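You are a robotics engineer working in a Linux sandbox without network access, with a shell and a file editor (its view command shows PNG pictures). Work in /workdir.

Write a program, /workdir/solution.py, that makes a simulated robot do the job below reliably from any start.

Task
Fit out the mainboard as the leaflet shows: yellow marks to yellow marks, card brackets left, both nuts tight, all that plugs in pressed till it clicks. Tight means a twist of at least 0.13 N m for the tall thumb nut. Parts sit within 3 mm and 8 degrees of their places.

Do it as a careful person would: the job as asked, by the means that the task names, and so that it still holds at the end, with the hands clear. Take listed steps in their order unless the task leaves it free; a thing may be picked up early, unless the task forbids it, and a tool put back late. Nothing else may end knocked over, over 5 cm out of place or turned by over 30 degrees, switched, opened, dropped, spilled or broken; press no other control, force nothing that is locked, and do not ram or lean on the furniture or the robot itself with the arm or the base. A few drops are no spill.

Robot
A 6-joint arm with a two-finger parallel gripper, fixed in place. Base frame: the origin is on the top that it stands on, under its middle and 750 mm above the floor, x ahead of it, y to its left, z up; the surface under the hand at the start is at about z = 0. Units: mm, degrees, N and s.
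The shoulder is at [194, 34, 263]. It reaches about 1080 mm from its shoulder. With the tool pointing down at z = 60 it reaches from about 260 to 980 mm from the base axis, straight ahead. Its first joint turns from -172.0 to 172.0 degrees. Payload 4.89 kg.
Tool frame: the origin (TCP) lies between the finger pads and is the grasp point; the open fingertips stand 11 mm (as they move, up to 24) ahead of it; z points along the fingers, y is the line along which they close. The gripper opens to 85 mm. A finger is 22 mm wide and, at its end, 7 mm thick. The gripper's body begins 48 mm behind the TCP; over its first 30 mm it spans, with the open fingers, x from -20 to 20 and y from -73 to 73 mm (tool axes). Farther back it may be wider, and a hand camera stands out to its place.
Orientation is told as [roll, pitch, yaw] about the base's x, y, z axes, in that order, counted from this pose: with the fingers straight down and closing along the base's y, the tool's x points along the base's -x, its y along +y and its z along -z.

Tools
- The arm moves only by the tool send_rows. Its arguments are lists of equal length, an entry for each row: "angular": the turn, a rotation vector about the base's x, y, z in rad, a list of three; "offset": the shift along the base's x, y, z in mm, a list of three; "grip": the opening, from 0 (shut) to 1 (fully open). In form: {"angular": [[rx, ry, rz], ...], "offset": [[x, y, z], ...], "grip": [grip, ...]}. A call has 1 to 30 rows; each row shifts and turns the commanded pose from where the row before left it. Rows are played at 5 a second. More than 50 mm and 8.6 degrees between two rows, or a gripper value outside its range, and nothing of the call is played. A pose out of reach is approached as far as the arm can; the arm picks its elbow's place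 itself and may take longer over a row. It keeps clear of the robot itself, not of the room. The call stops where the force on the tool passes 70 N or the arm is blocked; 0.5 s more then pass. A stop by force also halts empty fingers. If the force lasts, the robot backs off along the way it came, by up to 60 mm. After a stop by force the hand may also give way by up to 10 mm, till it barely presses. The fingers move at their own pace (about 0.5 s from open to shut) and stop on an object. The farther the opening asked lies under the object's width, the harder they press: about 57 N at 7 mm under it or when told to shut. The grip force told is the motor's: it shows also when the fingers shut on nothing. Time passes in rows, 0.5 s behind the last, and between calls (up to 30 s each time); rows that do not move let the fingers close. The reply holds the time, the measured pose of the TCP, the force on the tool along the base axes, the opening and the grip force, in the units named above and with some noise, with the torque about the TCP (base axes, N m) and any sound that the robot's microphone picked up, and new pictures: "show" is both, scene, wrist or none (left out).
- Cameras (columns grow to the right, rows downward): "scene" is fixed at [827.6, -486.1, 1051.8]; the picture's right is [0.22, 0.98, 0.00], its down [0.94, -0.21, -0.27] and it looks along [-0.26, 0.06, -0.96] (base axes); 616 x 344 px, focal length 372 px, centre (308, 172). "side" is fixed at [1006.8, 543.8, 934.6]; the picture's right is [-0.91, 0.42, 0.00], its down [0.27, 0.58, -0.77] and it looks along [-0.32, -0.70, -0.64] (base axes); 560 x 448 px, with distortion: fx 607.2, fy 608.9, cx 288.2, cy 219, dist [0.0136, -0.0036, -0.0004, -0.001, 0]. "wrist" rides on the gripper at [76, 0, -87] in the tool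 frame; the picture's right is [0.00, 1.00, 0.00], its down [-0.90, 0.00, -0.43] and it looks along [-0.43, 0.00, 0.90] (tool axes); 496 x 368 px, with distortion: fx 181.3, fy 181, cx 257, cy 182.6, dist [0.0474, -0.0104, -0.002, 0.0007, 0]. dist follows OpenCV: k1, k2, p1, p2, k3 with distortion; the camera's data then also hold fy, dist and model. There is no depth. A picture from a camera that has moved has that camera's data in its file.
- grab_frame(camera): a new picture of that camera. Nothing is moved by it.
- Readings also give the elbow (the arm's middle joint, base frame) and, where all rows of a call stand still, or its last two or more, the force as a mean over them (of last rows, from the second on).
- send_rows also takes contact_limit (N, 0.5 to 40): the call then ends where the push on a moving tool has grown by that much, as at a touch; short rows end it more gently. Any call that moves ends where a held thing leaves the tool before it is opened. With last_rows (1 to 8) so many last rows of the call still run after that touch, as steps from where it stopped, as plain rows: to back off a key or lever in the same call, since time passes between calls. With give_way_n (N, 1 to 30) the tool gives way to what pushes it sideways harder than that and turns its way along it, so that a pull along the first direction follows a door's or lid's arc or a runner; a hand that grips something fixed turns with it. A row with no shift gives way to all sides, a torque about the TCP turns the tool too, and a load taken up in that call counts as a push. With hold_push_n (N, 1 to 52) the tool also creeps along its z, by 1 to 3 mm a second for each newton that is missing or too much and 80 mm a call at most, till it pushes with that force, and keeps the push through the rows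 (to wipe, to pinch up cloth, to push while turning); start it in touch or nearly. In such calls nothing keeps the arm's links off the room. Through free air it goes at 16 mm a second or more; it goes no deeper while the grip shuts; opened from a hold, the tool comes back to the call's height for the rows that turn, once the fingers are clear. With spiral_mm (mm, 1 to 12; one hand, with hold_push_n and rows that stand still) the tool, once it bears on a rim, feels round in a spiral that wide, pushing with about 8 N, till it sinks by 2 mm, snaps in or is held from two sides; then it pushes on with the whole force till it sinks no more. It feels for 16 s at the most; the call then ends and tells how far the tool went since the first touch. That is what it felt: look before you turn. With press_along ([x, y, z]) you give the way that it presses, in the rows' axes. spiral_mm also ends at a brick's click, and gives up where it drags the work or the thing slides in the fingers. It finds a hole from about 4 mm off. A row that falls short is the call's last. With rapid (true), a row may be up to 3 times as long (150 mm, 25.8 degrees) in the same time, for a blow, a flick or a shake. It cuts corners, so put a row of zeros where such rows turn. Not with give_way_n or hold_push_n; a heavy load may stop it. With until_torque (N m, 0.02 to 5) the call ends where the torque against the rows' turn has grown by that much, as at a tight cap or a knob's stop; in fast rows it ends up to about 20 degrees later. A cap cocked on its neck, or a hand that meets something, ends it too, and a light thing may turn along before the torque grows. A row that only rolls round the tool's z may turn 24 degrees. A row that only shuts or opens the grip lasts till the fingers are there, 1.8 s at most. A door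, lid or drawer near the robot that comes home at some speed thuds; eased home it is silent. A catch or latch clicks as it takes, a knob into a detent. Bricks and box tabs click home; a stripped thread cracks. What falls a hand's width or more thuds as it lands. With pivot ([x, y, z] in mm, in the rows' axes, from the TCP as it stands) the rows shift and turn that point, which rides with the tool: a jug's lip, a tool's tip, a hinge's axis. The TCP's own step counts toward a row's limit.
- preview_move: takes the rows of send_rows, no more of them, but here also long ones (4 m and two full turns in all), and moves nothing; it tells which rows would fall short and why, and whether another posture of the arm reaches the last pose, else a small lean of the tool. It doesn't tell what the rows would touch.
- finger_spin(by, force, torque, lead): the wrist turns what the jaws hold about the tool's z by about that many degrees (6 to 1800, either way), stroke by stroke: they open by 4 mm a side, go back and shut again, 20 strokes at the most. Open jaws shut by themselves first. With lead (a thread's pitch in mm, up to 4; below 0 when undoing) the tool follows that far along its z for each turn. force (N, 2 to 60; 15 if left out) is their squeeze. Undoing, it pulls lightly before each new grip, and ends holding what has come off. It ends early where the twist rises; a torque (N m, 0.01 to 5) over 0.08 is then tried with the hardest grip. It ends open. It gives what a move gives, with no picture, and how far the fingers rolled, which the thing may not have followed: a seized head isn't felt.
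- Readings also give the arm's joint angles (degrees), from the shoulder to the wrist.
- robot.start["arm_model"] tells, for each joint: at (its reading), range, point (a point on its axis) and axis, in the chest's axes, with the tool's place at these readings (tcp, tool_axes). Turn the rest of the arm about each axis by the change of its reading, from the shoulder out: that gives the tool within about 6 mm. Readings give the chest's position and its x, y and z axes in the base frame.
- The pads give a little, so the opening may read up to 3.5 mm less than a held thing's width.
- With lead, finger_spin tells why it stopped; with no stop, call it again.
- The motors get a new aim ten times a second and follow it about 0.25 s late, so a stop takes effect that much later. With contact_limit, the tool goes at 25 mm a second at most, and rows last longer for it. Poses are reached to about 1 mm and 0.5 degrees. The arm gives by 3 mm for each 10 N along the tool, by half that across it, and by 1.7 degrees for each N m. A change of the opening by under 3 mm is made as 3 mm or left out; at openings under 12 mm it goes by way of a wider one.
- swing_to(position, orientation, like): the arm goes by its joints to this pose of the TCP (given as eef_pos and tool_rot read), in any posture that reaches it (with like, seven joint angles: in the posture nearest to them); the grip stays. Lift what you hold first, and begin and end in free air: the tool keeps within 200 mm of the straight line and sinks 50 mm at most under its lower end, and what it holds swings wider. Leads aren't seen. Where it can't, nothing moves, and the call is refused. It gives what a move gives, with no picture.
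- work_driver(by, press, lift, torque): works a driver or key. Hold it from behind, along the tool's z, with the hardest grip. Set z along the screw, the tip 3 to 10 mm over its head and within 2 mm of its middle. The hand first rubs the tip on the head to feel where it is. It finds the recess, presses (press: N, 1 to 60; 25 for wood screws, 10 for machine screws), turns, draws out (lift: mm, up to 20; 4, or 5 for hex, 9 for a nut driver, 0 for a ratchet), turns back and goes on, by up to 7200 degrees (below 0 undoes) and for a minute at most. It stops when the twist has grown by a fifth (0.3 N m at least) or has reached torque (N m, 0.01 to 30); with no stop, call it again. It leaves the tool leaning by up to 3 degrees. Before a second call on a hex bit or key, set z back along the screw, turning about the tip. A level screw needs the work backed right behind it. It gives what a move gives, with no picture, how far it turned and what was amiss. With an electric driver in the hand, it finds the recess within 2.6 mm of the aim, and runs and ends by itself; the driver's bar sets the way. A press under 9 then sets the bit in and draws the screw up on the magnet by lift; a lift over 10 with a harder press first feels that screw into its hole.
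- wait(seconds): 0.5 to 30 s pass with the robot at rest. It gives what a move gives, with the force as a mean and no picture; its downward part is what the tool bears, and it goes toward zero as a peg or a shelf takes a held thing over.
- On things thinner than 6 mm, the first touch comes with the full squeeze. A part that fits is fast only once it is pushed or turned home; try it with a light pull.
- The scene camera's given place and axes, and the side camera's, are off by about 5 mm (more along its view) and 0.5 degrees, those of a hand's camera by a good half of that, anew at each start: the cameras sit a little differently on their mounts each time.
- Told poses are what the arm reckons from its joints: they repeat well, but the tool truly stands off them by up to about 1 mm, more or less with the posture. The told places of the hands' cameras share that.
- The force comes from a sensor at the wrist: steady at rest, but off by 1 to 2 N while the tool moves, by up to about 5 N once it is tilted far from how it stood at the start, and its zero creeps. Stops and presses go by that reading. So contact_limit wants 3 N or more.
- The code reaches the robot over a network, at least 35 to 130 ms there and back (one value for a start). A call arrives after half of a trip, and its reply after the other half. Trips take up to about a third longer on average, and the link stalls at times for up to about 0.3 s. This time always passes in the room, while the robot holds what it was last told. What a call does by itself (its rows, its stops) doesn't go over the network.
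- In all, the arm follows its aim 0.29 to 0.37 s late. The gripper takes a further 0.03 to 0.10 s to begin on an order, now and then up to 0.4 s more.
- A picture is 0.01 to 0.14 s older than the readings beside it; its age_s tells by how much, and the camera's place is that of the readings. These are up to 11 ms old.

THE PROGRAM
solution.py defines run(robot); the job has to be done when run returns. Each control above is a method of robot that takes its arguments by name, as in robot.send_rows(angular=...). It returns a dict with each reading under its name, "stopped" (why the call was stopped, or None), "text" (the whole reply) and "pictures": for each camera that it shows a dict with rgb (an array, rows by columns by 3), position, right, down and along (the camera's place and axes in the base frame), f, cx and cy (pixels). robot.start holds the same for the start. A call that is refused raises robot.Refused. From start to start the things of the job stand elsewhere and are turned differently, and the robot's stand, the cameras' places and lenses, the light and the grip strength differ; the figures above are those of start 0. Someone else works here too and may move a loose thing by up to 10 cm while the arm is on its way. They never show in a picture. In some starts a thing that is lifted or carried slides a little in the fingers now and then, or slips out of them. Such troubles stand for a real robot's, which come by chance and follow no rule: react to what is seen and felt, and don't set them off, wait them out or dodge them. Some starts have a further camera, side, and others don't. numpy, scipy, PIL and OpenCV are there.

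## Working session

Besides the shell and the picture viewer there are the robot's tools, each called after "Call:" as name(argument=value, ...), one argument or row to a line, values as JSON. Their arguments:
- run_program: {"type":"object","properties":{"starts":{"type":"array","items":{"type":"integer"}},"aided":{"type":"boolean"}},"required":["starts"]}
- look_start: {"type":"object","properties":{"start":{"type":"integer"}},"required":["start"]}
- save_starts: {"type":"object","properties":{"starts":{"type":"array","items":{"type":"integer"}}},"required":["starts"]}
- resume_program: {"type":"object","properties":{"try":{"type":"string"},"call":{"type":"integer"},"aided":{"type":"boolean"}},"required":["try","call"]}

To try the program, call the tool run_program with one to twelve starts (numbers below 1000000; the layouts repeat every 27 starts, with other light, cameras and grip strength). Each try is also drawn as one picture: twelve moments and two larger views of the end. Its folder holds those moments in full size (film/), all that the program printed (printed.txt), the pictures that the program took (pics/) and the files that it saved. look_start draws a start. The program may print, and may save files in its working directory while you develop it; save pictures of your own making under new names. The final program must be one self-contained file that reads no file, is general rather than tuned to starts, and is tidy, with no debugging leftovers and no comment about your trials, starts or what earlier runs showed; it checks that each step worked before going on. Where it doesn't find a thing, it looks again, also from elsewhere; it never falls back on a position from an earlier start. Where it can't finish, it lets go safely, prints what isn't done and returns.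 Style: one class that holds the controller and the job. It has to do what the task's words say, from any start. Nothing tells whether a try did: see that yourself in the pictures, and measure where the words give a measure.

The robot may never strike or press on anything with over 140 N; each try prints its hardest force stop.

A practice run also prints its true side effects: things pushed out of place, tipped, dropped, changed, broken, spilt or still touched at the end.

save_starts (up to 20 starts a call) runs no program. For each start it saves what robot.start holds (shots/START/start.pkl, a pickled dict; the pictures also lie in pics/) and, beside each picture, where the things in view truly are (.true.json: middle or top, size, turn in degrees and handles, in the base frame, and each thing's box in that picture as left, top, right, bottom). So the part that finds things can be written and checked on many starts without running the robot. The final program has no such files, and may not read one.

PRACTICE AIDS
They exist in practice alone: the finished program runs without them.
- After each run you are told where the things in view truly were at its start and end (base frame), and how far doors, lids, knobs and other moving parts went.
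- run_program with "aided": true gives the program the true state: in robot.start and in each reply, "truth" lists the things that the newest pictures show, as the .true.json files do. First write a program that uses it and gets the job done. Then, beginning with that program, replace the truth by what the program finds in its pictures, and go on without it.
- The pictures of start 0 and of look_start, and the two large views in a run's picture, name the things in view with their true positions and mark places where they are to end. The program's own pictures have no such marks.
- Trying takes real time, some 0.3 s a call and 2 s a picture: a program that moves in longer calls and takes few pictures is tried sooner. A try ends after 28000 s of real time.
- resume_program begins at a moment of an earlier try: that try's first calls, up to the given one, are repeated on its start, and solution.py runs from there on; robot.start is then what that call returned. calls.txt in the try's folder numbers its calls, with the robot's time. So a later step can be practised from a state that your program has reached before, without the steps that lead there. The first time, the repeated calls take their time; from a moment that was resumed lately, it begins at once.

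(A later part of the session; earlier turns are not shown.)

```bash
cd /workdir && cat src/g_handling.py | head -270
```

```text
    # ------------------------------------------------------------ planning

    def room_around(self, tool, grip, part):
        """The clearance of the fingers beside a part, both open and shut."""
        return min(self.room_for(tool, opening, part, reach=6) for opening in (grip.width, grip.opening))

    def grips(self, part, pose, purpose, finger_gap=FINGER_GAP):
        """Ways to take a part that lies at a pose, to mount, stand or lay it."""
        kind, up = part.kind, pose[2, :3]
        gap, least_area = kind.gap, 25 if purpose == "mount" and not kind.proud else 3.5
        for grip in pinches(kind, up, purpose):
            if purpose == "lay" and kind.bladed and not self.is_halfway(part, grip.top):
                continue
            grip.opening = min(grip.width + 2 * finger_gap, FULL_OPENING)
            for rise in (0.1, 0.4, 1, 2, 3, None):
                tool = pose @ grip.pose
                grip.room = self.room_around(tool, grip, part)
                if rise is None or not -12 < grip.room < gap:
                    break
                grip.pose = backed_off(grip.pose, up, gap - grip.room + rise)
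            area = len(pad_contact(part.model, grip.pose, grip.width)) / 4 if grip.room >= gap else 0
            if (area > least_area and posture(self.base, shift(z=HOVER) @ tool).spare > 8
                    and parting(part.model, hand(round(grip.opening)), grip.pose) > 1.5):
                swing = abs(posture(self.base, tool).roll - posture(self.base, self.tool).roll)
                grip.merit += min(grip.room, 4) + 1.5 * np.log(min(area, 100)) - 30 / area - swing / 400
                yield grip

    def fumbled(self, part, grip):
        """How often a grip like this one has failed on the part since it was last moved."""
        return sum(abs(grip.width - other.width) < 2 and abs(grip.pose[:3, 1] @ other.pose[:3, 1]) > 0.97
                   for other in part.fumbles)

    def is_halfway(self, part, top):
        """Whether a part that stands with one of its axes upward can go from there into a seat."""
        key = tuple(np.round(top))
        if key not in self.halfway:
            self.halfway[key] = bool(self.plan_mounting(part, [
                Record(**vars(grip), opening=grip.width + 2 * FINGER_GAP)
                for grip in pinches(part.kind, top, "mount")]))
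        return self.halfway[key]

    def tips_room(self, part, pose, grips, finger_gap):
        """The clearance of the fingertips alone, for many grips at once."""
        tips = [carry(grip.pose, [(x, side * (grip.width / 2 + y), fingertip(grip.width)) for side in PAIR
                                  for x in (-11, 0, 11) for y in (0, finger_gap + 7)]) for grip in grips]
        return self.gaps(carry(pose, np.reshape(tips, (-1, 3))), part, 4).reshape(-1, 12).min(1)

    def rough_grips(self, part, finger_gap):
        """Ways to lift a part out of where it lies, the best first."""
        found = list(clamps(part.kind, part.pose[2, :3]))
        for grip in found:
            grip.merit -= 1.8 * self.fumbled(part, grip)
        found.sort(key=lambda grip: -grip.merit)
        for grip in compress(found, self.tips_room(part, part.pose, found, finger_gap) > 0.4):
            grip.opening = min(grip.width + 2 * finger_gap, FULL_OPENING)
            tool = part.pose @ grip.pose
            grip.room = self.room_around(tool, grip, part)
            if grip.room > 0.4 and self.way_out(tool, grip.opening).room > 0.4:
                grip.merit += min(grip.room, 3) / 2
                yield grip

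    def best_plan(self, part, grips, goals, then=()):
        """The best pair of a grip and one of the goals, as poses of the part, that go with it.

        then: purposes for one of which the part can be taken again from there.
        """
        best, outlooks = None, {}

        def leads_on(pose):
            key = tuple(np.round(np.r_[carry(pose, part.model.middle) / 5, 4 * pose[:3, 2],
                                       4 * pose[:3, 0] * bool(part.kind.ways)]))
            if key not in outlooks and len(outlooks) < 24:
                outlooks[key] = any(self.can_take(part, pose, purpose) for purpose in then)
            return outlooks.get(key)

        for grip in sorted(grips, key=lambda grip: -grip.merit):
            for goal in goals(grip):
                if best and best.merit >= grip.merit + goal.merit - 0.05:
                    break
                tool = goal.pose @ grip.pose
                arm = posture(self.base, shift(z=HOVER) @ tool)
                if arm.spare < 8 or abs(arm.roll) > goal.roll:
                    continue
                room = self.room_around(tool, grip, part)
                merit = grip.merit + goal.merit + min(room - goal.room, 0)
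                if room > 0.4 and (best is None or merit > best.merit) and (not then or leads_on(goal.pose)):
                    best = Record(grip=grip, goal=goal, merit=merit)
        return best

    def can_take(self, part, pose, purpose):
        grips = self.grips(part, pose, purpose)
        return any(self.plan_mounting(part, [grip]) if purpose == "mount" else True for grip in grips)

    def free_seats(self, kind):
        taken = [part.seat for part in self.parts if part.kind is kind and part.seat is not None]
        return [seat for seat in kind.seats if all(length((seat - other)[:3, 3]) > 5 for other in taken)]

    def plan_mounting(self, part, grips):
        """A plan to put the part into a free seat, the first one if that can be."""
        kind = part.kind
        goals = [Record(pose=shift(z=kind.proud) @ self.board.pose @ seat @ spin, seat=seat @ spin,
                        merit=-4 * number, room=4, roll=100 if kind is NUT else 160)
                 for number, seat in enumerate(self.free_seats(kind)) for spin in spins(kind)]
        return self.best_plan(part, grips, lambda grip: goals)

    def free_spots(self, part):
        """The best few places on the mat to put a part down, each with its merit."""
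        grid = np.stack(np.meshgrid(np.arange(-450, 451, 5), np.arange(-230, 151, 5), [0]), -1)[:, :, 0]
        grid = carry(self.mat, grid)
        low, high = (5 * ndimage.distance_transform_edt(np.pad(self.gaps(
            grid.reshape(-1, 3) + z * UP, part, 12).reshape(grid.shape[:2]) > 8.5, 1))[1:-1, 1:-1]
                     for z in (9, 32))
        merits = (np.minimum(high, 110) / 35 + np.minimum(low, 60) / 40 - length(grid - centre(part)) / 250
                  - np.maximum(length((grid - self.base)[..., :2]) - EASY_REACH, 0) / 50)
        merits[low < min(part.model.half.min() + 12, 30)] = -np.inf
        spots = []
        while len(spots) < 8 and np.isfinite(merits.max()):
            index = np.unravel_index(merits.argmax(), merits.shape)
            spots.append((merits[index], grid[index]))
            merits[length(grid - grid[index]) < 35] = -np.inf
        return spots

    def room_to_fall(self, part, pose):
        """The share of the ground that is free mat, where a thin part may topple to."""
        if not part.kind.bladed:
            return 1.0
        way = unit(pose[:3, np.argmin(part.model.half)] * (1, 1, 0))
        foot = carry(pose, part.model.middle) * (1, 1, 0) + UP * (self.mat[2, 3] + 10)
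        points = foot + np.outer(np.linspace(-2, 2, 13) * part.model.radius, way)
        on_mat = distance(MAT.solids, carry(inverse(self.mat), points)) < 10.1
        return float(np.mean(on_mat & (self.gaps(points, part, 12) > 9)))

    def plan_setting_down(self, part, grips, then=()):
        """A plan to leave the part on a free spot of the mat."""
        model, spots = part.model, self.free_spots(part)

        def goals(grip):
            level = np.eye(4)
            level[:3, :3] = Rotation.align_vectors([UP], [grip.top])[0].as_matrix()
            level = level @ shift(*-model.middle)
            lowest = min(carry(level, model.corners)[:, 2].min(),
                         carry(level @ grip.pose, finger_corners(grip.width))[:, 2].min() - 1)
            poses = [(merit, place(*spot - lowest * UP, yaw) @ level)
                     for merit, spot in spots for yaw in range(0, 360, 30)]
            ranked = sorted(((merit + 4 * self.room_to_fall(part, pose), pose) for merit, pose in poses),
                            key=lambda entry: -entry[0])
            return (Record(pose=pose, seat=None, merit=merit, room=1, roll=160) for merit, pose in ranked
                    if self.gaps(carry(pose, model.skin) + 6 * UP, part, 8).min() > 5.5)

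        return self.best_plan(part, sorted(grips, key=lambda grip: -grip.merit)[:12], goals, then)

    def plan_for(self, part):
        """The next move for a part: into its seat if it can be, else a step toward that, if any."""
        steps = [("lay", "mount")] if part.kind.bladed else [("stand", "mount"), ("lay", "stand")]
        self.halfway = {}
        for purpose, *then in [("mount",)] + steps:
            for finger_gap in (FINGER_GAP, LEAST_GAP):
                grips = [grip for grip in self.grips(part, part.pose, purpose, finger_gap)
                         if self.fumbled(part, grip) < 3
                         and self.way_out(part.pose @ grip.pose, grip.opening).room > 0.3]
                if plan := (self.plan_mounting(part, grips) if purpose == "mount"
                            else self.plan_setting_down(part, grips, then)):
                    return plan
        for finger_gap in (FINGER_GAP, LEAST_GAP):
            grips = [grip for grip in islice(self.rough_grips(part, finger_gap), 12) if grip.merit > 0]
            for then in (["mount"] + [step[0] for step in steps], ()):
                if plan := self.plan_setting_down(part, grips, then):
                    return plan
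        return None

    def plan_shove(self, part):
        """Where the shut fingers start and how far they go, to push a hemmed-in part into the open."""
        points = carry(part.pose, part.kind.dense)
        grips = sorted(clamps(part.kind, part.pose[2, :3]), key=lambda grip: -grip.merit)[::8]
        merits, pushes = np.array([grip.merit for grip in grips]), []
        for yaw in heading(part.pose[:3, np.argmax(part.model.half)]) + np.arange(0, 360, 30):
            way, best = turn("z", yaw)[:3, 0], Record(merit=-9.0, yaw=yaw, far=10)
            for far in range(10, 51, 10):
                moved = shift(*way * far) @ part.pose
                if self.gaps(carry(moved, part.model.skin) + 2.5 * UP, part, 2).min() < -1:
                    break
                free = self.tips_room(part, moved, grips, FINGER_GAP) > 0.8
                merit = np.log(np.exp(merits[free]).sum() + 0.01) - far / 100
                inland = -distance(MAT.solids, carry(inverse(self.mat) @ moved, part.model.middle) * (1, 1, 0))
                if merit > best.merit and inland > -30:
                    best = Record(merit=merit, yaw=yaw, far=far)
            pushes.append(best)
        plans = []
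        for push in sorted(pushes, key=lambda push: -push.merit):
            step = turn("z", push.yaw)[:3, 0] * (push.far + 6)
            for tool in pushers(points, push.yaw):
                if (self.room_for(tool, 0, reach=3) > 0.8 and self.way_out(tool, 0).room > 0.8
                        and all(self.room_for(shift(*step * share) @ tool, 0, part, reach=3) > 0.4
                                for share in (0.25, 0.5, 0.75))):
                    plans.append(Record(tool=tool, step=step))
                    break
            if len(plans) > part.shoves // 2:
                break
        if not plans:
            raise Setback("there is no way to get at it")
        return plans[part.shoves // 2 % len(plans)]

    # ------------------------------------------------------------ handling

    def pick(self, part, grip):
        """Takes a part, after a last look at it from between the fingers."""
        self.opening = min(grip.opening + 22, FULL_OPENING)
        approach = inverse(part.pose) @ self.way_out(part.pose @ grip.pose, grip.opening).end
        part.last_seen = expected = part.pose
        fit = search([self.look_from(expected @ approach)], part.model, [expected], lattice(2, 0.5),
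                     [1, 1, 0.3, 0.5, 0.5, 1.5], self.others(part))
        if fit.merit > SURE - 0.05:
            part.pose = keep_roll(part, fit.pose, bool(part.kind.play))
        elif self.inspect(part, expected, known=True) and is_at(part.kind, part.pose, expected, 1.5, 5):
            part.pose, self.opening = expected, grip.opening
            self.travel(expected @ approach)
        else:
            raise Setback("it is not where it was")
        part.pressed = False
        above, tool = part.pose @ approach, part.pose @ grip.pose
        feeling = 1.5 if part.kind.gap < 0 and grip.room < 0.7 and not grip.rough else 0.0
        self.opening = grip.opening
        part.fumbles.append(Record(**vars(grip)))
        self.follow([above] * 3 + self.line(above, shift(z=-feeling) @ tool, 4.5), contact_limit=6)
        if length(self.tool[:3, 3] - tool[:3, 3]) > 2.2 + feeling:
            self.glide(above)
            self.inspect(part, part.pose)
            raise Setback("the fingers met something")
        self.set_opening((min(grip.width, 2 * part.model.half.min()) if grip.rough else grip.width) - SQUEEZE)
        if grip.rough and self.width > self.opening + 2:
            grip.width = self.width
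        self.held, part.grip = part, grip
        miss, closing = difference(grip.pose, inverse(part.pose) @ self.tool), grip.pose[:3, 1]
        miss = np.r_[miss[:3] - closing * (miss[:3] @ closing), closing * (miss[3:] @ closing)]
        part.in_hand = inverse(nudged(grip.pose, miss))
        part.pivot = UP * (fingertip(grip.width) - 3) if grip.rough else pad_contact(
            part.model, grip.pose, grip.width).mean(0) * (1, 0, 1)
        if not self.holds(part):
            part.duds.append(centre(part))
            raise Setback("the grip has the wrong width")
        self.move(self.line(self.aim, shift(z=HOVER) @ self.aim, 12))
        part.fumbles = []

    def holds(self, part):
        return self.width > 0.8 and -3.5 < self.width - part.grip.width < 2.5

    def release(self):
        """Opens the fingers and draws them clear."""
        part = self.held
        part.pose = part.last_seen = self.tool @ part.in_hand
        self.set_opening(part.grip.opening + max(self.width - part.grip.width, 0))
        self.held = None
        self.move(self.line(self.aim, self.way_out(self.aim, self.opening).end, 10))

    def set_down(self, part, pose):
        rough = part.grip.rough
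        self.look_in_hand(shift(z=20 + 10 * rough) @ pose @ inverse(part.in_hand), 1.0 + rough)
        self.move(self.line(self.aim, shift(z=8 + 10 * rough) @ pose @ inverse(part.in_hand), 10))
        for _ in range(2):
            self.lower(45, 3.5)
            if self.miss(part, pose)[2] < 3:
                break
        self.release()
        ground = centre(part) * (1, 1, 0) + UP * self.mat[2, 3]
        if not self.inspect(part, resting_on(part.model, part.pose, ground), known=not rough):
            raise Setback("it did not stay where it was put")

    def shove(self, part):
        plan, before = self.plan_shove(part), centre(part)
```

```bash
cd /workdir && cat src/g_handling.py | tail -n +271
```

```text
        part.shoves, part.pressed, part.fumbles = part.shoves + 1, False, []
        self.opening = 0.0
        self.travel(self.way_out(plan.tool, 0).end)
        if not self.glide(plan.tool, 4.5, contact_limit=5)["stopped"]:
            start = self.tool
            self.glide(shift(*plan.step) @ self.aim, 4.5, contact_limit=12)
            part.pose = shift(*(self.tool - start)[:3, 3] - 5 * unit(plan.step)) @ part.pose
            self.glide(shift(*-3 * unit(plan.step)) @ self.aim)
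        self.glide(self.way_out(self.aim, 0).end, 10)
        part.last_seen = part.pose
        if self.inspect(part, part.pose) and length(centre(part) - before) < 3:
            part.duds.append(before)
            part.pose = None

    def miss(self, part, goal):
        """How far the held part stands off a pose."""
        return (self.tool @ part.in_hand - goal)[:3, 3]

    def line_up(self, part, goal):
        """Brings the held part to a pose, anew while it stands off it to the side."""
        tool = goal @ inverse(part.in_hand)
        self.move(self.line(self.aim, tool, 10))
        for _ in range(3):
            if length(self.miss(part, goal)[:2]) > 0.35:
                self.move([shift(2, 2, 1) @ tool, tool])

    def insert(self, part, seat):
        """Lowers the held part into a seat by sight and feel, till it is safe to let go of it."""
        kind = part.kind
        for attempt, veer in enumerate((0, 0, 2, -2, 0)):
            above = shift(z=kind.mouth + 13) @ self.board.pose @ seat @ inverse(part.in_hand)
            slack = 1.0 if lean(above) < 150 else 0.6 if attempt else 0.3
            goal = self.board_in(self.look_in_hand(above, slack)) @ seat
            self.tare = self.force
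            self.line_up(part, shift(z=kind.mouth + 3) @ goal @ turn("z", veer * kind.play))
            inside = self.feel_in(part, goal, 3 + min(attempt, 2))
            if kind.clicks and not kind.proud and -4 < self.miss(part, goal)[2] < kind.mouth + 5:
                inside = self.press_in(part, goal, inside, kind.stiff or attempt == 4)
            if self.clicked:
                return
            if not self.holds(part):
                raise Setback("it left the fingers")
            if inside:
                return
            rise = kind.mouth + 13 - self.miss(part, goal)[2]
            self.move(self.line(self.aim, shift(z=max(rise, 5)) @ self.aim, 10))
        raise Setback("it would not go in")

    def feel_in(self, part, goal, spiral):
        """Goes down till the part bears, feels round where it bears on a rim, and tells if it is in."""
        kind = part.kind
        for _ in range(3):
            self.lower(self.miss(part, goal)[2] + 6, 4)
            height = self.miss(part, goal)[2]
            if (kind.inside - 3 * kind.clicks < height < kind.mouth + 5
                    and not kind.proud and not self.clicked):
                self.push(9, spiral_mm=spiral)
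            if not kind.inside < self.miss(part, goal)[2] < height - 1 or kind.clicks:
                break
        return -4 < self.miss(part, goal)[2] < kind.inside

    def press_in(self, part, goal, inside, hard):
        """Pushes the held part home, and tells whether it may be let go though it has not clicked.

        The fan can run along the heat sink, and clicks only near the middle. A plug whose turn is in
        doubt is tried at several.
        """
        start, along = self.tool, goal[:3, 1]
        tries = [start]
        if part.kind is FAN and inside:
            tries = [shift(*along * (run - self.miss(part, goal) @ along)) @ start for run in (0, 1.5, -1.5)]
        elif part.kind.play:
            tries += [nudged(start, np.r_[np.zeros(5), share * part.kind.play], (start @ part.in_hand)[:3, 3])
                      for share in (0.5, -0.5, 1, -1)]
        for tool in tries:
            if not self.clicked and tool is not start:
                self.glide(tool)
            if not self.clicked:
                self.push(28, 6)
        inside = hard and not self.clicked and (inside or self.is_caught())
        if inside and part.kind.stiff:
            self.push(42, 6)
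        return inside

    def is_caught(self):
        """Whether the held part is stopped both ways along the closing line, as it is in a slot."""
        start, stops = self.aim, []
        for side in PAIR:
            aside = start @ shift(y=3 * side)
            stops.append(self.glide(aside, 1.0, contact_limit=3.5)["stopped"])
            self.glide(start)
        return all(stops)

    def tighten(self, part, goal):
        """Runs a nut down till the torque rises, and tells how far it was turned."""
        turned = 0.0
        for _ in range(7):
            reading = self.note(self.robot.finger_spin(by=1800, force=15, torque=NUT_TORQUE,
                                                       lead=THREAD_PITCH))
            self.aim, self.opening = self.tool, self.width
            turned += abs(reading.get("fingers rolled", 0))
            if "torque" in str(reading["stopped"]):
                return turned
            if self.width < part.grip.width - 4:
                break
            spin = turn("z", heading((inverse(goal) @ self.tool @ part.in_hand)[:3, 0]))
            self.glide(shift(z=2) @ goal @ spin @ inverse(part.in_hand))
        raise Setback("it did not get tight")

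    def press_home(self, part):
        """Presses on the middle of a part with the fingers shut, and tells how high it still stands.

        A flat part that lies on the rim of its seat is slid round under them till it drops in.
        """
        kind = part.kind
        top = max(solid.middle[2] + solid.half[2] for solid in part.model.solids
                  if (np.abs(solid.middle) < solid.half)[:2].all())
        along = np.argmax(part.model.half[:2])

        def merit(tool):
            swing = abs(posture(self.base, tool).roll - posture(self.base, self.tool).roll)
            crosswise = kind.bladed * abs(tool[:3, 1] @ part.pose[:3, along])
            return min(self.room_for(tool, 0, part), 2) + crosswise - swing / 400

        def height():
            return self.tool[2, 3] - tool[2, 3]

        tool = max((part.pose @ shift(z=top + fingertip(0)) @ aimed(yaw) for yaw in range(0, 360, 90)),
                   key=merit)
        self.opening = 0.0
        self.travel(shift(z=kind.mouth + 13) @ tool)
        self.tare = self.force
        for attempt, force in enumerate((30, 50, 61) if kind.stiff else (30, 30, 42)):
            if not self.lower(height() + 4, 4) or (not kind.clicks and height() < LEVEL_WITHIN):
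                break
            if kind.proud and height() > LEVEL_WITHIN and (attempt or not kind.clicks):
                self.push(9, spiral_mm=2 + attempt)
            if kind.clicks and not self.clicked:
                self.push(force, 7)
            if self.clicked:
                break
        left = height()
        self.move(self.line(self.aim, shift(z=HOVER) @ self.aim))
        return left

    def mount_part(self, part, seat):
        self.insert(part, seat)
        turned = self.tighten(part, self.board.pose @ seat) if part.kind is NUT else 0
        self.release()
        self.make_sure(part, seat, turned)

    def make_sure(self, part, seat, turned=0.0):
        """Presses a part that has been let go of into its seat if need be, and checks that it is home."""
        kind = part.kind
        part.pose, height = self.board.pose @ seat, 0.0
        if not self.clicked and (kind.clicks or kind.proud):
            height = self.press_home(part)
        if kind.clicks:
            home = self.clicked
        else:
            home = turned > 1000 or abs(height) < 1.5 * LEVEL_WITHIN and self.sits(part, seat)
        if not home:
            self.inspect(part, self.board.pose @ seat, known=True)
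            raise Setback("it is not home")
        part.seat, part.pose = seat, self.board.pose @ seat

    def let_go(self):
        """After a setback: puts down whatever is still in the fingers, and gets the hand clear."""
        part = self.held
        if part and self.holds(part):
            self.glide(self.lifted(self.aim, self.aim[2, 3] + 20), 10)
            part.pose = self.tool @ part.in_hand
            top = UP if lean(part.pose) < 30 else part.pose[2, :3]
            grip = Record(**vars(part.grip) | dict(pose=inverse(part.in_hand), top=top))
            with suppress(Setback, self.robot.Refused):
                if plan := self.plan_setting_down(part, [grip]):
                    self.set_down(part, plan.goal.pose)
        if self.held:
            if self.holds(part):
                with suppress(Setback):
                    self.lower(200, 4)
            self.set_opening(max(part.grip.opening, self.width + 2 * LEAST_GAP))
            self.held, part.pose, part.last_seen = None, None, self.tool @ part.in_hand
        self.glide(self.lifted(self.aim, max(self.aim[2, 3], self.mat[2, 3] + 130)), 20)

    # ------------------------------------------------------------ the job

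    def advance(self, part):
        """Takes a part one move nearer to its seat."""
        if part.pose is None:
            self.find_again(part)
        kind, self.clicked = part.kind, False
        if kind.proud and not part.pressed and is_at(kind, part.pose, self.board.pose @ kind.seats[0], 5, 15):
            part.pressed = True
            return self.make_sure(part, kind.seats[0])
        if not (plan := self.plan_for(part)):
            return self.shove(part)
        self.pick(part, plan.grip)
        if plan.goal.seat is None:
            return self.set_down(part, plan.goal.pose)
        return self.mount_part(part, plan.goal.seat)

    def install(self, part):
        """Mounts a part, starting over from where it lies after each setback."""
        trouble = "it never came to lie right"
        self.picture_board()
        for _ in range(ATTEMPTS):
            try:
                self.advance(part)
            except (Setback, self.robot.Refused) as setback:
                trouble = setback
                print(f"Setback with the {part.kind.name}: {setback}.")
                self.let_go()
            if part.seat is not None:
                return
            if part.searches == len(SURVEY_OFFSETS):
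                break
        raise Setback(f"the {part.kind.name} could not be fitted: {trouble}")

    def work(self):
        try:
            try:
                self.get_bearings()
            except Setback as setback:
                print(f"Looking round once more, as {setback}.")
                self.get_bearings()
            for part in self.parts:
                self.install(part)
        except (Setback, self.robot.Refused) as setback:
            left = [part.kind.name for part in self.parts if part.seat is None]
            print(f"Stopped, as {setback}. Not fitted: {', '.join(left) or 'any of the parts'}.")
        self.glide(self.lifted(self.aim, max(self.aim[2, 3], 260)))


def run(robot):
    MainboardJob(robot).work()
```

```bash
cd /workdir && cat src/f_seeing.py
```

```text
    # ------------------------------------------------------------ looking

    def look_from(self, tool):
        """A picture from the hand camera, with the tool at rest at a pose."""
        view = make_view(self.travel(tool, show="wrist")["pictures"]["wrist"], self.gain)
        view.told, view.tool = view.pose, self.tool
        view.pose = view.told @ self.mount
        view.blockers = [Record(model=hand(round(self.width)), pose=self.tool)]
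        return view

    def look_at(self, point, height, slant=0.0, yaw=None, sideways=0.0):
        """Looks at a point from a height above it, slanting that far off the vertical."""
        yaw = heading(-self.tool[:3, 0]) if yaw is None else yaw
        slants = {tilt: np.clip(slant, tilt - 8, tilt + 34) for tilt in (0, 12, -12, 24, -24, 36)}
        choices = [(abs(swing) / 60 + abs(tilt) / 10 + rise / 25 + abs(slants[tilt] - slant) / 4,
                    swing, tilt, rise)
                   for swing in range(-180, 180, 30) for tilt in slants for rise in (0, 25, 50, 100)]
        for _, swing, tilt, rise in sorted(choices):
            tool, aside = aimed(yaw + swing, tilt), np.tan(np.radians(slants[tilt]))
            eye = point + (height + rise) * carry(turn("z", yaw + swing), (-aside, sideways, 1))
            tool[:3, 3] = eye - carry(tool, CAMERA_SPOT)
            if self.room_for(tool, self.opening) > 14:
                return self.look_from(tool)
        raise Setback("no place to look from")

    def others(self, part=None):
        """Everything but the part that may stand in the way of a look."""
        return [thing for thing in self.fixtures + self.parts
                if thing is not part and thing.pose is not None and thing.model is not LEAFLET_SPACE]

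    def furnish(self, mat):
        self.mat = mat
        self.fixtures = ([Record(model=LEAFLET_SPACE, pose=mat @ LEAFLET_FOOT), self.board]
                         + [Record(model=model, pose=mat) for model in [MAT] + HOLDERS])

    def set_board(self, pose):
        self.board.pose = pose
        for part in self.parts:
            if part.seat is not None:
                part.pose = pose @ part.seat

    def find_mat(self):
        """Finds the mat roughly with the fixed camera, or else by looking all round."""
        self.glide(self.lifted(self.tool, 380))
        view = make_view(self.robot.start["pictures"]["scene"])
        for bearing in (0, -45, 45, 90, None):
            found = match(view, BENCH, UP * MAT_THICKNESS, 950, 12)
            if found.score > 0.55:
                return self.furnish(found.pose)
            if bearing is not None:
                view = self.look_from(turn("z", bearing) @ shift(560, 0, 480) @ aimed(180, -25))
        raise Setback("the mat was not found")

    def find_board(self):
        """Finds the holders and the board from high up, and takes the mat's blue as a colour gauge."""
        for x, y in ((0, -40), (150, -120), (-150, 0)):
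            view = self.look_at(carry(self.mat, (x, y, 0)), 450, 10, heading(-self.mat[:3, 1]))
            colours = sample(view.image, project(view, carry(self.mat, lattice(1, 0.04) * MAT.half + MAT.middle)))
            ranked = colours[np.argsort((colours[:, 0] - colours[:, 2]) / (colours.sum(1) + 30))]
            gain = COLOURS["mat"] / np.median(ranked[:len(ranked) // 3], 0)
            self.gain, view.image = self.gain * gain, np.float32(view.image * gain)
            turns = [turn("z", yaw) for yaw in (0, -1.5, 1.5)]
            doubt = [4, 4, 0.01, 0.01, 0.01, 1]
            slabs = search([view], SLABS, [self.mat @ t for t in turns], lattice(40, 3), doubt)
            rough = match(view, BOARD, carry(slabs.pose, UP * CARD_LEVEL), 160, 4).pose
            turns += [turn("z", yaw) @ t for yaw in (90, 180, 270) for t in turns]
            board = search([view], BOARD, [rough @ t for t in turns], lattice(14, 2), doubt)
            if min(slabs.merit, board.merit) > 0.3:
                self.set_board(board.pose)
                return self.furnish(slabs.pose)
        raise Setback("the board was not found")

    def feel_level(self):
        """Touches a bare spot of the board to learn how high everything lies."""
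        spot = carry(self.board.pose, (0, -80, fingertip(0)))
        self.opening = 0.0
        self.travel(shift(*spot + 14 * UP) @ aimed(heading(-self.tool[:3, 0])))
        if not self.lower(22, 4):
            raise Setback("the board was not felt")
        error = shift(z=self.tool[2, 3] - spot[2])
        self.glide(shift(z=40) @ self.aim)
        self.board.pose = error @ self.board.pose
        self.furnish(error @ self.mat)

    def survey(self, aside=0.0):
        """Pictures of the whole mat, from a height that clears all that may be on it."""
        self.opening = FULL_OPENING
        return [self.look_at(carry(self.mat, (x + aside, y + aside, 0)), 250, 0, heading(-self.mat[:3, 1]))
                for number, x in enumerate((470, 290, 110, -120, -330))
                for y in (125, -65, -255)[::1 if number % 2 else -1]]

    def picture_board(self):
        """Keeps two pictures of the board as it is, to tell later what has fallen on it."""
        self.opening, middle = FULL_OPENING, self.board.pose[:3, 3]
        self.board_pictures = [
            self.look_at(middle + x * self.mat[:3, 0], 240, 14, heading(-self.mat[:3, 1])) for x in (55, -55)]

    def board_changes(self):
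        return [mark_changes(self.look_from(before.tool), before, self.board.pose[2, 3])
                for before in self.board_pictures]

    def get_bearings(self):
        self.find_mat()
        self.find_board()
        self.feel_level()
        self.opening = FULL_OPENING
        middle = self.board.pose[:3, 3]
        around = [self.look_at(middle, 165, 12, heading(self.mat[:3, 0]) - yaw)
                  for yaw in (0, 90, 180, 270)]
        views = self.survey()
        found = calibrate(around + nearest(views, middle, 4), self.board.pose)
        if found.score < 0.4:
            raise Setback("the hand camera could not be calibrated")
        self.mount, self.board.pose = found.mount, found.pose
        for view in around + views:
            view.pose = view.told @ self.mount
        self.furnish(fit_edges(views, SLABS, self.mat, [4, 4, 0.01, 0.01, 0.01, 1], (5, 3, 2)).pose)
        self.parts = [Record(kind=kind, model=kind.model, pose=self.mat @ home if kind.homes else None,
                             seat=None, last_seen=None, pressed=False, shoves=0, searches=0, duds=[], fumbles=[])
                      for kind in LEAFLET_ORDER for home in kind.homes or kind.seats]
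        self.take_stock(views, [part for part in self.parts if part.pose is None])

    def take_stock(self, views, wanted):
        """Checks that the loose parts lie where expected; looks for those that don't, and the wanted."""
        loose = wanted + [part for part in self.parts if part.seat is None and part.pose is not None]
        for part in loose:
            if part.pose is not None and (near := nearest(views, centre(part), 3)):
                fit = search(near, part.model, [part.pose], lattice(6, 1.5), [2, 2, 0.5, 0.5, 0.5, 3],
                             self.others(part))
                part.last_seen = part.pose
                part.pose = keep_roll(part, fit.pose) if fit.merit > SURE else None
        for kind in sorted(LEAFLET_ORDER, key=lambda kind: -kind.model.radius):
            if lost := [part for part in loose if part.kind is kind and part.pose is None]:
                self.look_for(lost, views)

    def find_again(self, part):
        """Looks for a part that has gone astray: on the board, where it was last seen, and all over."""
        self.opening = FULL_OPENING
        self.look_for([part], self.board_changes())
        if part.pose is None and part.last_seen is not None:
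            ground = carry(part.last_seen, part.model.middle) * (1, 1, 0) + UP * self.mat[2, 3]
            views = [self.look_at(ground, 215, slant, sideways=sideways)
                     for slant, sideways in ((-8, 0.3), (22, 0.3), (22, -0.3), (-8, -0.3))]
            self.look_for([part], views)
        if part.pose is None:
            self.take_stock(self.survey(SURVEY_OFFSETS[part.searches]), [part])
        if part.pose is None:
            part.searches += 1
            raise Setback("it was not found")

    def look_for(self, lost, views):
        """Searches the views for parts of one kind, and looks closely at what seems to be one.

        First come the kind's own places, then the spots that show something unknown. Parts that
        lean askew are looked for last. A doubtful find is taken only if there is no better one.
        """
        kind, others = lost[0].kind, self.others()
        model, reach = kind.model, min(4 + 0.4 * kind.model.radius, 24)
        if "new" not in views[0].cache:
            spots = odd_spots(views, self.mat, others, model.radius)
        elif not (spots := new_spots(views, self.board.pose, model.radius)):
            return
        spots = sorted((spot for spot in spots if nearest(views, spot[1], 1)),
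                       key=lambda spot: 3 * self.doubt(lost[0], spot[1]) - spot[0])

        def trials(askew):
            for spot in [] if askew else self.vacant(self.places(kind)):
                yield spot[:3, 3], [spot @ spin for spin in spins(kind)[:kind.ways or 1]], lattice(5, 1)
            for _, spot in spots[:3 if askew else 14]:
                shifts = lattice(reach, 2 + askew * model.radius / 30,
                                 self.levels(spot, reach + model.radius / 2))
                yield spot, [resting_on(model, pose, spot) for pose in lying_poses(kind, askew)], shifts

        doubtful = []
        for askew in (False, True):
            fits = []
            for spot, poses, shifts in trials(askew):
                near = nearest(views, spot + UP * model.half[2], 3)
                if near and sum(fit.merit > SURE + 0.15 for fit in fits) < len(lost):
                    fit = search(near, model, poses, shifts, LOOSE, others, 6, askew)
                    fit.merit -= self.doubt(lost[0], spot) + 0.1 * (not self.rests(kind, fit.pose))
                    fits.append(fit)
            for fit in sorted(fits, key=lambda fit: -fit.merit)[:len(lost) + 1]:
                if lost and fit.merit > SURE - 0.2 and (merit := self.inspect(lost[-1], fit.pose)):
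                    merit -= self.doubt(lost[-1], centre(lost[-1]))
                    if merit > SURE + 0.03:
                        lost.pop()
                    else:
                        doubtful.append(Record(merit=merit, pose=lost[-1].pose))
                        lost[-1].pose = None
        for fit in sorted(doubtful, key=lambda fit: -fit.merit):
            if lost and fit.merit > SURE - 0.08 and self.rests(kind, fit.pose):
                lost.pop().pose = fit.pose

    def doubt(self, part, point):
        """What speaks against a lost part being at a point: the way there, and vain tries."""
        way = 0 if part.last_seen is None else length((point - part.last_seen[:3, 3])[:2])
        vain = sum(length((point - dud)[:2]) < 12 for dud in part.duds)
        return min(max(way - 60, 0) / 1000, 0.08) + 0.06 * vain

    def places(self, kind):
        """Where parts of a kind are kept or belong."""
        return [self.mat @ home for home in kind.homes] + [self.board.pose @ seat for seat in kind.seats]

    def vacant(self, places):
        """Those of the places where no part is."""
        taken = [part.pose[:3, 3] for part in self.parts if part.pose is not None]
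        return [spot for spot in places if all(length(spot[:3, 3] - other) > 2.5 for other in taken)]

    def levels(self, spot, reach):
        """The heights over a spot at which there is something for a part to lie on."""
        heights = np.arange(-8, 80, 1.0)
        columns = spot + lattice(reach, reach / 8)[:, None] + heights[:, None] * UP
        solid = self.gaps(columns.reshape(-1, 3), reach=1).reshape(-1, len(heights)) < 0.5
        tops = np.where(solid, heights, heights[0]).max(1)
        found = []
        while len(tops) and len(found) < 4:
            values, counts = np.unique(tops, return_counts=True)
            found.append(values[counts.argmax()])
            tops = tops[np.abs(tops - found[-1]) > 3.5]
        return found

    def rests(self, kind, pose, skip=None):
        """Whether a part would neither hover nor stick in anything."""
        if any(self.overlaps(kind.model, pose, part) for part in self.parts if part is not skip):
            return False
        if lean(pose) < 12 and any(length(pose[:2, 3] - spot[:2, 3]) < 4 for spot in self.places(kind)):
            return True
        points = carry(pose, kind.model.skin)
        return self.gaps(points + 3.5 * UP, skip).min() > -1.8 and self.gaps(points, skip).min() < 3.5

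    def overlaps(self, model, pose, part):
        return (part.pose is not None and part is not self.held
                and length(centre(part) - carry(pose, model.middle)) < model.radius + part.model.radius
                and parting(model, part.model, inverse(pose) @ part.pose) < -3.6)

    def examine(self, part, pose, known):
        """The best fit of a part near a pose, in close pictures from three sides."""
        part.pose, kind, model = pose, part.kind, part.model
        middle = centre(part)
        self.opening = FULL_OPENING
        views = [self.look_at(middle, 135 + model.radius / 2, slant, sideways=sideways)
                 for slant, sideways in ((0, 0.45), (28, 0), (0, -0.45))]
        if np.abs(carry(inverse(self.board.pose), middle)[:2]).max() < BOARD.half[0]:
            views += self.board_changes()
        others = self.others(part)
        poses = [pose] if known else [pose @ spin for spin in lookalikes(kind)]
        fit = search(views, model, poses, lattice(4, 1, (-2, 0, 2)), LOOSE, others, len(poses))
        if known and kind.play:
            fit.pose = keep_roll(part, fit.pose, True)
        foot, step = middle * (1, 1, 0) + UP * carry(pose, model.corners)[:, 2].min(), 2 + model.radius / 40
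        for askew in (False, True):
            if fit.merit < SURE + 0.12 or not known and not askew and lean(fit.pose) > 135:
                poses = [shift(*middle) @ lying if askew else resting_on(model, lying, foot)
                         for lying in lying_poses(kind, askew)]
                shifts = lattice(3 * step, step, step * np.arange(-2, 3)) if askew else lattice(
                    10, 1.5, (-3, 0, 3))
                other = search(views, model, poses, shifts, LOOSE, others, 6, askew)
                if other.rank > fit.rank + 0.03:
                    fit, known = other, False
        return Record(**vars(fit), views=views, known=known, moved=length(carry(fit.pose, model.middle) - middle))

    def inspect(self, part, pose, known=False):
        """Looks closely at where a part seems to lie, and tells how sure it is there (0: it isn't).

        known: it was put there, so that its turn about its own axis is no question.
        """
        kind, fit = part.kind, self.examine(part, pose, known)
        if fit.moved > 12 and fit.merit > SURE - 0.1:
            fit = self.examine(part, fit.pose, False)
        pose = (plus_side_up(fit.views, fit.pose) if kind is CELL
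                else skirts_found(fit.views, fit.pose) if kind is FAN else upright(kind, fit.pose))
        twin = any(self.overlaps(kind.model, pose, other) for other in self.parts
                   if other.kind is kind and other is not part)
        if twin or fit.merit < (SURE - 0.03 if self.rests(kind, pose, part) else SURE + 0.2):
            part.pose = None
            return 0.0
        part.pose = pose
        if kind.play and not fit.known and lean(part.pose) < 15:
            self.look_under(part, fit.views)
        return fit.merit

    def look_under(self, part, views):
        """Finds from low down how the plug under a standing round part is turned."""
        first = heading(-self.tool[:3, 0])
        low = [self.look_at(part.pose[:3, 3], 58, 66, first + yaw) for yaw in (-60, 0, 60)]
        poses = [part.pose @ turn("z", roll) for roll in range(0, 180, 12)]
        part.pose = search(views + low, part.model, poses, lattice(0, 1), [1, 1, 1, 2, 2, 8],
                           self.others(part), len(poses)).pose

    def board_in(self, view):
        """Where the board lies as one picture shows it, which cancels that picture's own error."""
        parts = [part for part in self.parts if part.pose is not None]
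        doubt = [1.5, 1.5, 0.3, 0.1, 0.1, 0.4]
        fit = fit_edges([view], BOARD, self.board.pose, doubt, (4, 2, 1.5), parts)
        if fit.score < 0.5:
            wider = search([view], BOARD, [self.board.pose], lattice(26, 1.5), doubt, parts)
            fit = wider if wider.score > fit.score + 0.1 else fit
        if fit.score < 0.4:
            self.find_board()
            raise Setback("the board has been moved")
        self.set_board(place(*fit.pose[:2, 3], self.board.pose[2, 3], heading(fit.pose[:3, 0])))
        return fit.pose

    def look_in_hand(self, tool, slack):
        """Measures, from a pose, how the held part sits in the fingers, and returns the view."""
        part, view = self.held, self.look_from(tool)
        part.pose = self.tool @ part.in_hand
        fit = fit_in_hand(view, part.model, part.pose, carry(self.tool, part.pivot), slack,
                          self.others(part))
        part.pose = keep_roll(part, fit.pose, bool(part.kind.play))
        part.in_hand = inverse(self.tool) @ part.pose
        return view

    def sits(self, part, seat):
        """Looks whether a part is in the seat that it was put in."""
        self.opening = FULL_OPENING
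        view = self.look_at(centre(part), 130 + part.model.radius / 2, 15)
        goal = self.board_in(view) @ seat
        fit = search([view], part.model, [goal], lattice(3, 0.75), [1.5, 1.5, 0.5, 2, 2, 3],
                     self.others(part))
        if fit.score > 0.45 and is_at(part.kind, fit.pose, goal, 1.2, 3):
            return True
        return self.inspect(part, goal, known=True) > 0 and is_at(part.kind, part.pose, goal, 2, 5)
```

```bash
cd /workdir && cat src/e_motion.py src/d_grips.py
```

```text
# ---------------------------------------------------------------- the controller and the job

COMPLIANCE = 0.3
HARDEST_PUSH = 52.0
SQUEEZE = 9.0
THREAD_PITCH = 0.8
NUT_TORQUE = 0.2
LEVEL_WITHIN = 0.8
EASY_REACH = 720.0
ATTEMPTS = 25
SURVEY_OFFSETS = (0, 45, -45)


class Setback(Exception):
    """A step did not go as planned."""


class MainboardJob:
    """Drives the arm, keeps track of what lies where, and works through the leaflet."""

    def __init__(self, robot):
        self.robot = robot
        self.base = np.add(robot.start["chest position"], robot.start["arm_model"]["point"][0])
        self.opening = FULL_OPENING
        self.mount = np.eye(4)
        self.gain = np.ones(3)
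        self.mat = shift(z=MAT_THICKNESS)
        self.board = Record(model=BOARD, pose=None)
        self.board_pictures = []
        self.fixtures = []
        self.parts = []
        self.held = None
        self.clicked = False
        self.halfway = {}
        self.note(robot.start)
        self.aim, self.tare = self.tool, self.force

    # ------------------------------------------------------------ moving

    def note(self, reading):
        self.tool = shift(*reading["eef_pos"]) @ turn("xyz", reading["tool_rot"]) @ aimed(0)
        self.width = reading["grip_width"]
        self.force = np.array(reading["wrist_force"])
        self.clicked |= any(sound in str(reading.get("heard")) for sound in ("snap", "click"))
        return reading

    def follow(self, poses, rest=0, show="none", **options):
        """Sends the tool through the poses, a row for each, and ends at the first stop.

        The arm misses each aim by a little. Its aim is reckoned from the rows sent and drawn only
        slowly toward the readings, so that one miss is not added to the next.
        """
        poses = [self.aim] + list(poses)
        steps = [difference(a, b) for a, b in zip(poses, poses[1:])] + [np.zeros(6)] * rest
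        for first in range(0, len(steps), 30):
            rows = np.array(steps[first:first + 30])
            reading = self.note(self.robot.send_rows(
                angular=np.radians(rows[:, 3:]).tolist(), offset=rows[:, :3].tolist(),
                grip=[self.opening / FULL_OPENING] * len(rows),
                show=show if first + 30 >= len(steps) else "none", **options))
            if reading["stopped"]:
                break
        miss = difference(poses[-1], self.tool)
        astray = reading["stopped"] or length(miss[:3]) > 1.3 or length(miss[3:]) > 1
        self.aim = self.tool if astray else nudged(poses[-1], 0.3 * miss)
        if "leant on" in reading["text"] and poses[-1][2, 3] < poses[0][2, 3]:
            raise Setback("the arm touched something")
        return reading

    def line(self, start, end, pace=45.0, behind=0.0):
        """Poses on the way from start to end, turning the way round that the last joint allows.

        What goes in a straight line is the point that far behind the TCP.
        """
        first, last = posture(self.base, start), posture(self.base, end)
        spin = np.r_[np.zeros(5), (last.swing - last.roll) - (first.swing - first.roll)]
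        start, end = start @ shift(z=-behind), end @ shift(z=-behind)
        rest = difference(start, nudged(end, -spin))
        for count in counting(int(max(length(rest[:3]) / pace, abs(spin[5]) / 8.2)) + 1):
            poses = [nudged(nudged(start, rest * k / count), spin * k / count) @ shift(z=behind)
                     for k in range(count + 1)]
            rows = np.array([difference(a, b) for a, b in zip(poses, poses[1:])])
            if length(rows[:, :3]).max() <= pace and length(rows[:, 3:]).max() <= 8.2:
                return poses[1:]

    def glide(self, goal, pace=45.0, **options):
        return self.follow(self.line(self.aim, goal, pace), **options)

    def move(self, poses, **options):
        """Follows poses on which nothing should stop the arm."""
        reading = self.follow(poses, **options)
        if reading["stopped"]:
            raise Setback(reading["stopped"])
        return reading

    def set_opening(self, opening):
        self.opening = float(np.clip(opening, 0, FULL_OPENING))
        self.follow([], rest=2)

    def lower(self, way, force):
        """Goes straight down by feel, and tells whether something was met on the way."""
        return bool(self.glide(shift(z=-way) @ self.aim, 2.0, contact_limit=force)["stopped"])

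    def push(self, force, rows=5, **options):
        """Presses straight down with a force, and then eases off.

        What the arm cannot hold by feel is added by aiming deeper.
        """
        force += self.tare[2]
        self.follow([], rest=rows, hold_push_n=float(np.clip(force, 1, HARDEST_PUSH)),
                    press_along=[0, 0, -1], **options)
        if force > HARDEST_PUSH + 3 and not self.clicked:
            deeper = shift(z=COMPLIANCE * (HARDEST_PUSH - force)) @ self.aim
            self.follow(self.line(self.aim, deeper, 1.5), rest=2)
        if (load := self.force[2] - self.tare[2]) > 3:
            self.aim = shift(z=-COMPLIANCE * load) @ self.tool
            self.glide(self.tool)

    def obstacles(self, skip):
        return [thing for thing in self.fixtures + self.parts
                if thing is not skip and thing is not self.held and thing.pose is not None]

    def gaps(self, points, skip=None, reach=30.0):
        """The distance from each point to the table or to the nearest thing on it."""
        least = points[:, 2] - (self.mat[2, 3] - MAT_THICKNESS)
        for thing in self.obstacles(skip):
            local, model = carry(inverse(thing.pose), points), thing.model
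            near = (np.abs(local - model.middle) < model.half + reach).all(1)
            if near.any():
                least[near] = np.minimum(least[near], distance(model.solids, local[near]))
        return least

    def room_for(self, tool, opening, skip=None, spare=13, reach=18.0):
        """The clearance of hand and arm with the tool at a pose, if the arm can get there."""
        arm, gripper = posture(self.base, tool), hand(round(opening))
        if arm.spare < spare:
            return -np.inf
        corners = carry(inverse(tool), np.vstack(
            [carry(thing.pose, thing.model.corners) for thing in self.obstacles(skip)] + [1e4 * UP]))
        corners = corners[(np.abs(corners - gripper.middle) < gripper.half + (55, reach, reach)).all(1)]
        return min(self.gaps(carry(tool, gripper.skin), skip, reach).min(),
                   distance(gripper.bulk, corners).min(initial=np.inf),
                   (self.gaps(arm.spine, reach=arm.girth.max() + reach) - arm.girth).min())

    def is_open(self, path):
        """Whether the hand, with what it holds, passes along the poses well clear of everything."""
        for tool in path:
            if self.room_for(tool, self.opening, spare=4) < 12:
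                return False
            if self.held:
                load = carry(tool @ self.held.in_hand, self.held.model.skin)
                if self.gaps(load, reach=13).min() < 12:
                    return False
        return True

    def travel(self, goal, show="none"):
        """Goes up, over and down to a pose in free air, no higher than it has to."""
        start, pace = self.aim, 30 if self.held else 45
        if self.is_open(self.line(start, goal, 15, HAND_LENGTH)):
            return self.move(self.line(start, goal, pace, HAND_LENGTH), rest=1, show=show)
        for height in max(start[2, 3], goal[2, 3]) + np.r_[0, 15, 30, 50, 80, 120, 170, 230, 300]:
            first, last = self.lifted(start, height), self.lifted(goal, height)
            if self.is_open([first] + self.line(first, last, 15, HAND_LENGTH)):
                return self.move(self.line(start, first, pace) + [first]
                                 + self.line(first, last, pace, HAND_LENGTH) + [last]
                                 + self.line(last, goal, pace), rest=1, show=show)
        raise Setback("no free way there")

    def lifted(self, tool, height):
        """The pose raised to a height, and drawn in as far as the arm needs for that."""
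        raised = shift(z=height - tool[2, 3]) @ tool
        inward = unit((self.base - tool[:3, 3]) * (1, 1, 0))
        for way in range(0, 200, 10):
            if posture(self.base, shift(*inward * way) @ raised).spare > 8:
                return shift(*inward * way) @ raised
        return raised

    def way_out(self, tool, opening):
        """How the open fingers get clear from a pose: upward, or else back along the tool."""
        ways = []
        for axis in (UP, -tool[:3, 2]):
            path = [backed_off(tool, axis, share * HOVER) for share in (0.1, 0.25, 0.5, 0.75, 1)]
            ways.append(Record(end=path[-1], room=min(
                self.room_for(pose, opening, spare=4, reach=6) for pose in path)))
            if ways[0].room > 1.9:
                break
        return max(ways, key=lambda way: way.room)


# ---------------------------------------------------------------- grips

FINGER_GAP = 4.0
LEAST_GAP = 2.0
HOVER = 35.0
STEEPEST = 56.0
TOPPLE = 15.0


def finger_corners(width):
    return np.array([(11 * side, 0, fingertip(width)) for side in PAIR])


def pad_contact(model, grip, width):
    """Where the less covered pad lies on the part, as points in the tool's axes, four to a mm2."""
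    x, z = np.meshgrid(np.arange(-10.75, 11, 0.5), fingertip(width) - np.arange(0.25, 24, 0.5))
    pads = [np.stack([x, np.full(x.shape, side * (width / 2 - 0.6)), z], -1) for side in PAIR]
    return min((pad[distance(model.solids, carry(grip, pad)) < 0] for pad in pads), key=len)


def spins(kind):
    """The turns about its own axis in which a part fits."""
    return [turn("z", yaw) for yaw in np.arange(0, 360, 360 / (kind.ways or 12))]


def lookalikes(kind):
    """The turns of a part, in its own axes, after which it looks much the same but isn't."""
    bulk = shift(*max(kind.model.solids, key=lambda solid: solid.half.prod()).middle)
    if kind.bladed:
        turns = [np.eye(4)] + [turn(axis, 180) for axis in "xyz"]
    else:
        turns = [turn("z", yaw) for yaw in np.arange(0, 360 / (kind.ways or 360), 15 if kind.play else 90)]
    return [bulk @ spin @ inverse(bulk) for spin in turns]


def pinch_frames(kind, up):
    """Frames on a part whose y axis the fingers may close along, each with the width there."""
    for axis, width, *middle in kind.pinches:
        base = {"x": turn("z", 90), "y": np.eye(4), "z": turn("x", 90), None: turn("z", heading(up))}
        for yaw in range(0, 360, 180 if axis else 15):
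            frame = shift(*middle) @ base[axis] @ turn("z", yaw)
            if abs(frame[:3, 1] @ up) < (0.75 if axis else 0.3):
                yield frame, width


def tops(kind, frame, up, purpose):
    """The part's axes that may point up once it has been moved with a pinch.

    To mount or to stand it, that is its own z axis. To lay it, it is turned about the closing line
    onto a side; a thin part is then left leaning, to fall the right way up.
    """
    if purpose != "lay":
        return [UP]
    faces = [side * frame[:3, axis] for side in PAIR for axis in (0, 2)]
    leaning = np.tan(np.radians(TOPPLE)) * (kind.model.half[2] < 2.5)
    return [unit(face + leaning * UP) for face in faces if abs(face[2]) < 0.5 and face @ up < 0.8]


def pinches(kind, up, purpose):
    """Tool poses, in a part's axes, that suit both how it lies and how it is to be put down.

    Each comes with the part's axis that will then point up. The fingers lean about their closing
    line, and their corners keep off the ground at both ends of the move. A part is best mounted
    with the fingers upright, and not seen end on by the camera.
    """
    corners, mounting = kind.model.corners, purpose == "mount"
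    steepest = 90.5 if kind.model.radius > 60 and kind.bladed else STEEPEST
    most = steepest if not mounting else STEEPEST if kind.bladed else 1 if kind is NUT else 28
    for frame, width in pinch_frames(kind, up):
        aside = length(frame[:3, 3] - kind.model.middle)
        for top in tops(kind, frame, up, purpose):
            floor = (corners @ top).min() + (1 if purpose == "stand" and not kind.flips else -3)
            for tilt in range(-180, 180, 3):
                pose = frame @ aimed(0, tilt) @ shift(z=12 - fingertip(width))
                first, last = np.degrees(np.arccos(np.clip(-pose[:3, 2] @ np.c_[up, top], -1, 1)))
                if first > steepest or last > most:
                    continue
                for axis, level in ((top, kind.reach if mounting else floor),
                                    (up, (corners @ up).min() + (-3 if kind.bladed else min(1, kind.reach)))):
                    low = (carry(pose, finger_corners(width)) @ axis).min()
                    pose = backed_off(pose, axis, max(level - low, 0))
                end_on = max(unit(carry(pose, CAMERA_SPOT) - kind.model.middle)[2] - 0.86, 0)
                cost = (first / 40) ** 2 + (last / 40) ** 2 + (last / 6 + 30 * end_on) * mounting + aside / 20
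                yield Record(pose=pose, width=width, top=top, merit=-cost, rough=False)


def backed_off(tool, axis, height):
    """A tool pose raised along an axis, with no shift along its closing line."""
    way = unit(axis - (axis @ tool[:3, 1]) * tool[:3, 1])
    return shift(*way * height / (way @ axis)) @ tool


def closing_lines(kind, up):
    """Directions across a part, in its axes, that are level enough to close the fingers along."""
    step = 30 if kind.pinches[0][0] is None else 90
    axes = [UP] + [turn("z", yaw)[:3, 0] for yaw in range(0, 180, step)]
    lines = []
    for line in axes + [unit(axis - up * (axis @ up)) for axis in axes if abs(axis @ up) < 0.95]:
        if abs(line @ up) < 0.75 and all(abs(line @ other) < 0.995 for other in lines):
            lines.append(line)
    return lines


def clamps(kind, up):
    """Rough grips on a part that lies askew or hemmed in, across whatever comes between the pads.

    They serve only to take it to open ground, where it is put down on the face that is lowest.
    """
    faces = sorted([*np.eye(3), *-np.eye(3)], key=lambda face: -face @ up)[:2]
    for line, tilt in product(closing_lines(kind, up), range(-45, 46, 15)):
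        down = unit(line * (line @ up) - up)
        frame = np.eye(4)
        frame[:3, :3] = np.c_[np.cross(line, down), line, down]
        frame = frame @ turn("y", tilt)
        top = next((face for face in faces if face @ frame[:3, 2] < -0.6), up)
        local = kind.dense @ frame[:3, :3]
        for x in np.arange(local[:, 0].min() - 6, local[:, 0].max() + 7, 3 + kind.model.radius / 12):
            slab = local[np.abs(local[:, 0] - x) < 11]
            for tip in slab[:, 2].min() + np.r_[np.geomspace(2, 26, 9), np.clip(np.ptp(slab[:, 2]) - 0.6, 2, 30)]:
                pad = slab[slab[:, 2] < tip]
                low, high = pad[:, 1].min(), pad[:, 1].max()
                one, other = pad[pad[:, 1] < low + 0.5, ::2], pad[pad[:, 1] > high - 0.5, ::2]
                bite = tip - max(one[:, 1].min(), other[:, 1].min())
                skew = length(np.maximum(np.maximum(one.min(0) - other.max(0),
                                                    other.min(0) - one.max(0)), 0)) / (high - low + 1)
                if bite > 1.5 and skew < 0.45 and 1.3 < high - low < FULL_OPENING - 6:
                    pose = frame @ shift(x, (low + high) / 2, tip - fingertip(high - low))
                    aside = length(np.cross(pose[:3, 3] - kind.model.middle, up))
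                    merit = (1.5 * np.log(min(bite, 10)) + 0.5 * np.log(min(np.ptp(pad[:, 0]), 15) + 1)
                             - 6 * skew - aside / 25 - 4 * (1 + frame[:3, 2] @ up))
                    for flip in (0, 180):
                        yield Record(pose=pose @ turn("z", flip), width=high - low, top=top,
                                     merit=merit, rough=True)


def pushers(points, yaw):
    """Poses of the shut fingers just behind a cloud of points, to push it toward yaw."""
    local = carry(turn("z", -yaw), points)
    low, high = local.min(0), local.max(0)
    for share, height in product((0.5, 0.3, 0.7, 0.1, 0.9), np.linspace(low[2] + 1, high[2] - 2.5, 5)):
        aside = low[1] + share * (high[1] - low[1])
        met = local[(np.abs(local[:, 1] - aside) < 7) & (local[:, 2] > height + 1.5)]
        for tilt, swing in product((0, 20, -20, 40, -40), range(0, 360, 90)) if len(met) else ():
            tip = shift(met[:, 0].min() - 15, aside, height + 11 * abs(np.sin(np.radians(tilt))))
            yield turn("z", yaw) @ tip @ aimed(swing, tilt) @ shift(z=-fingertip(0))
```

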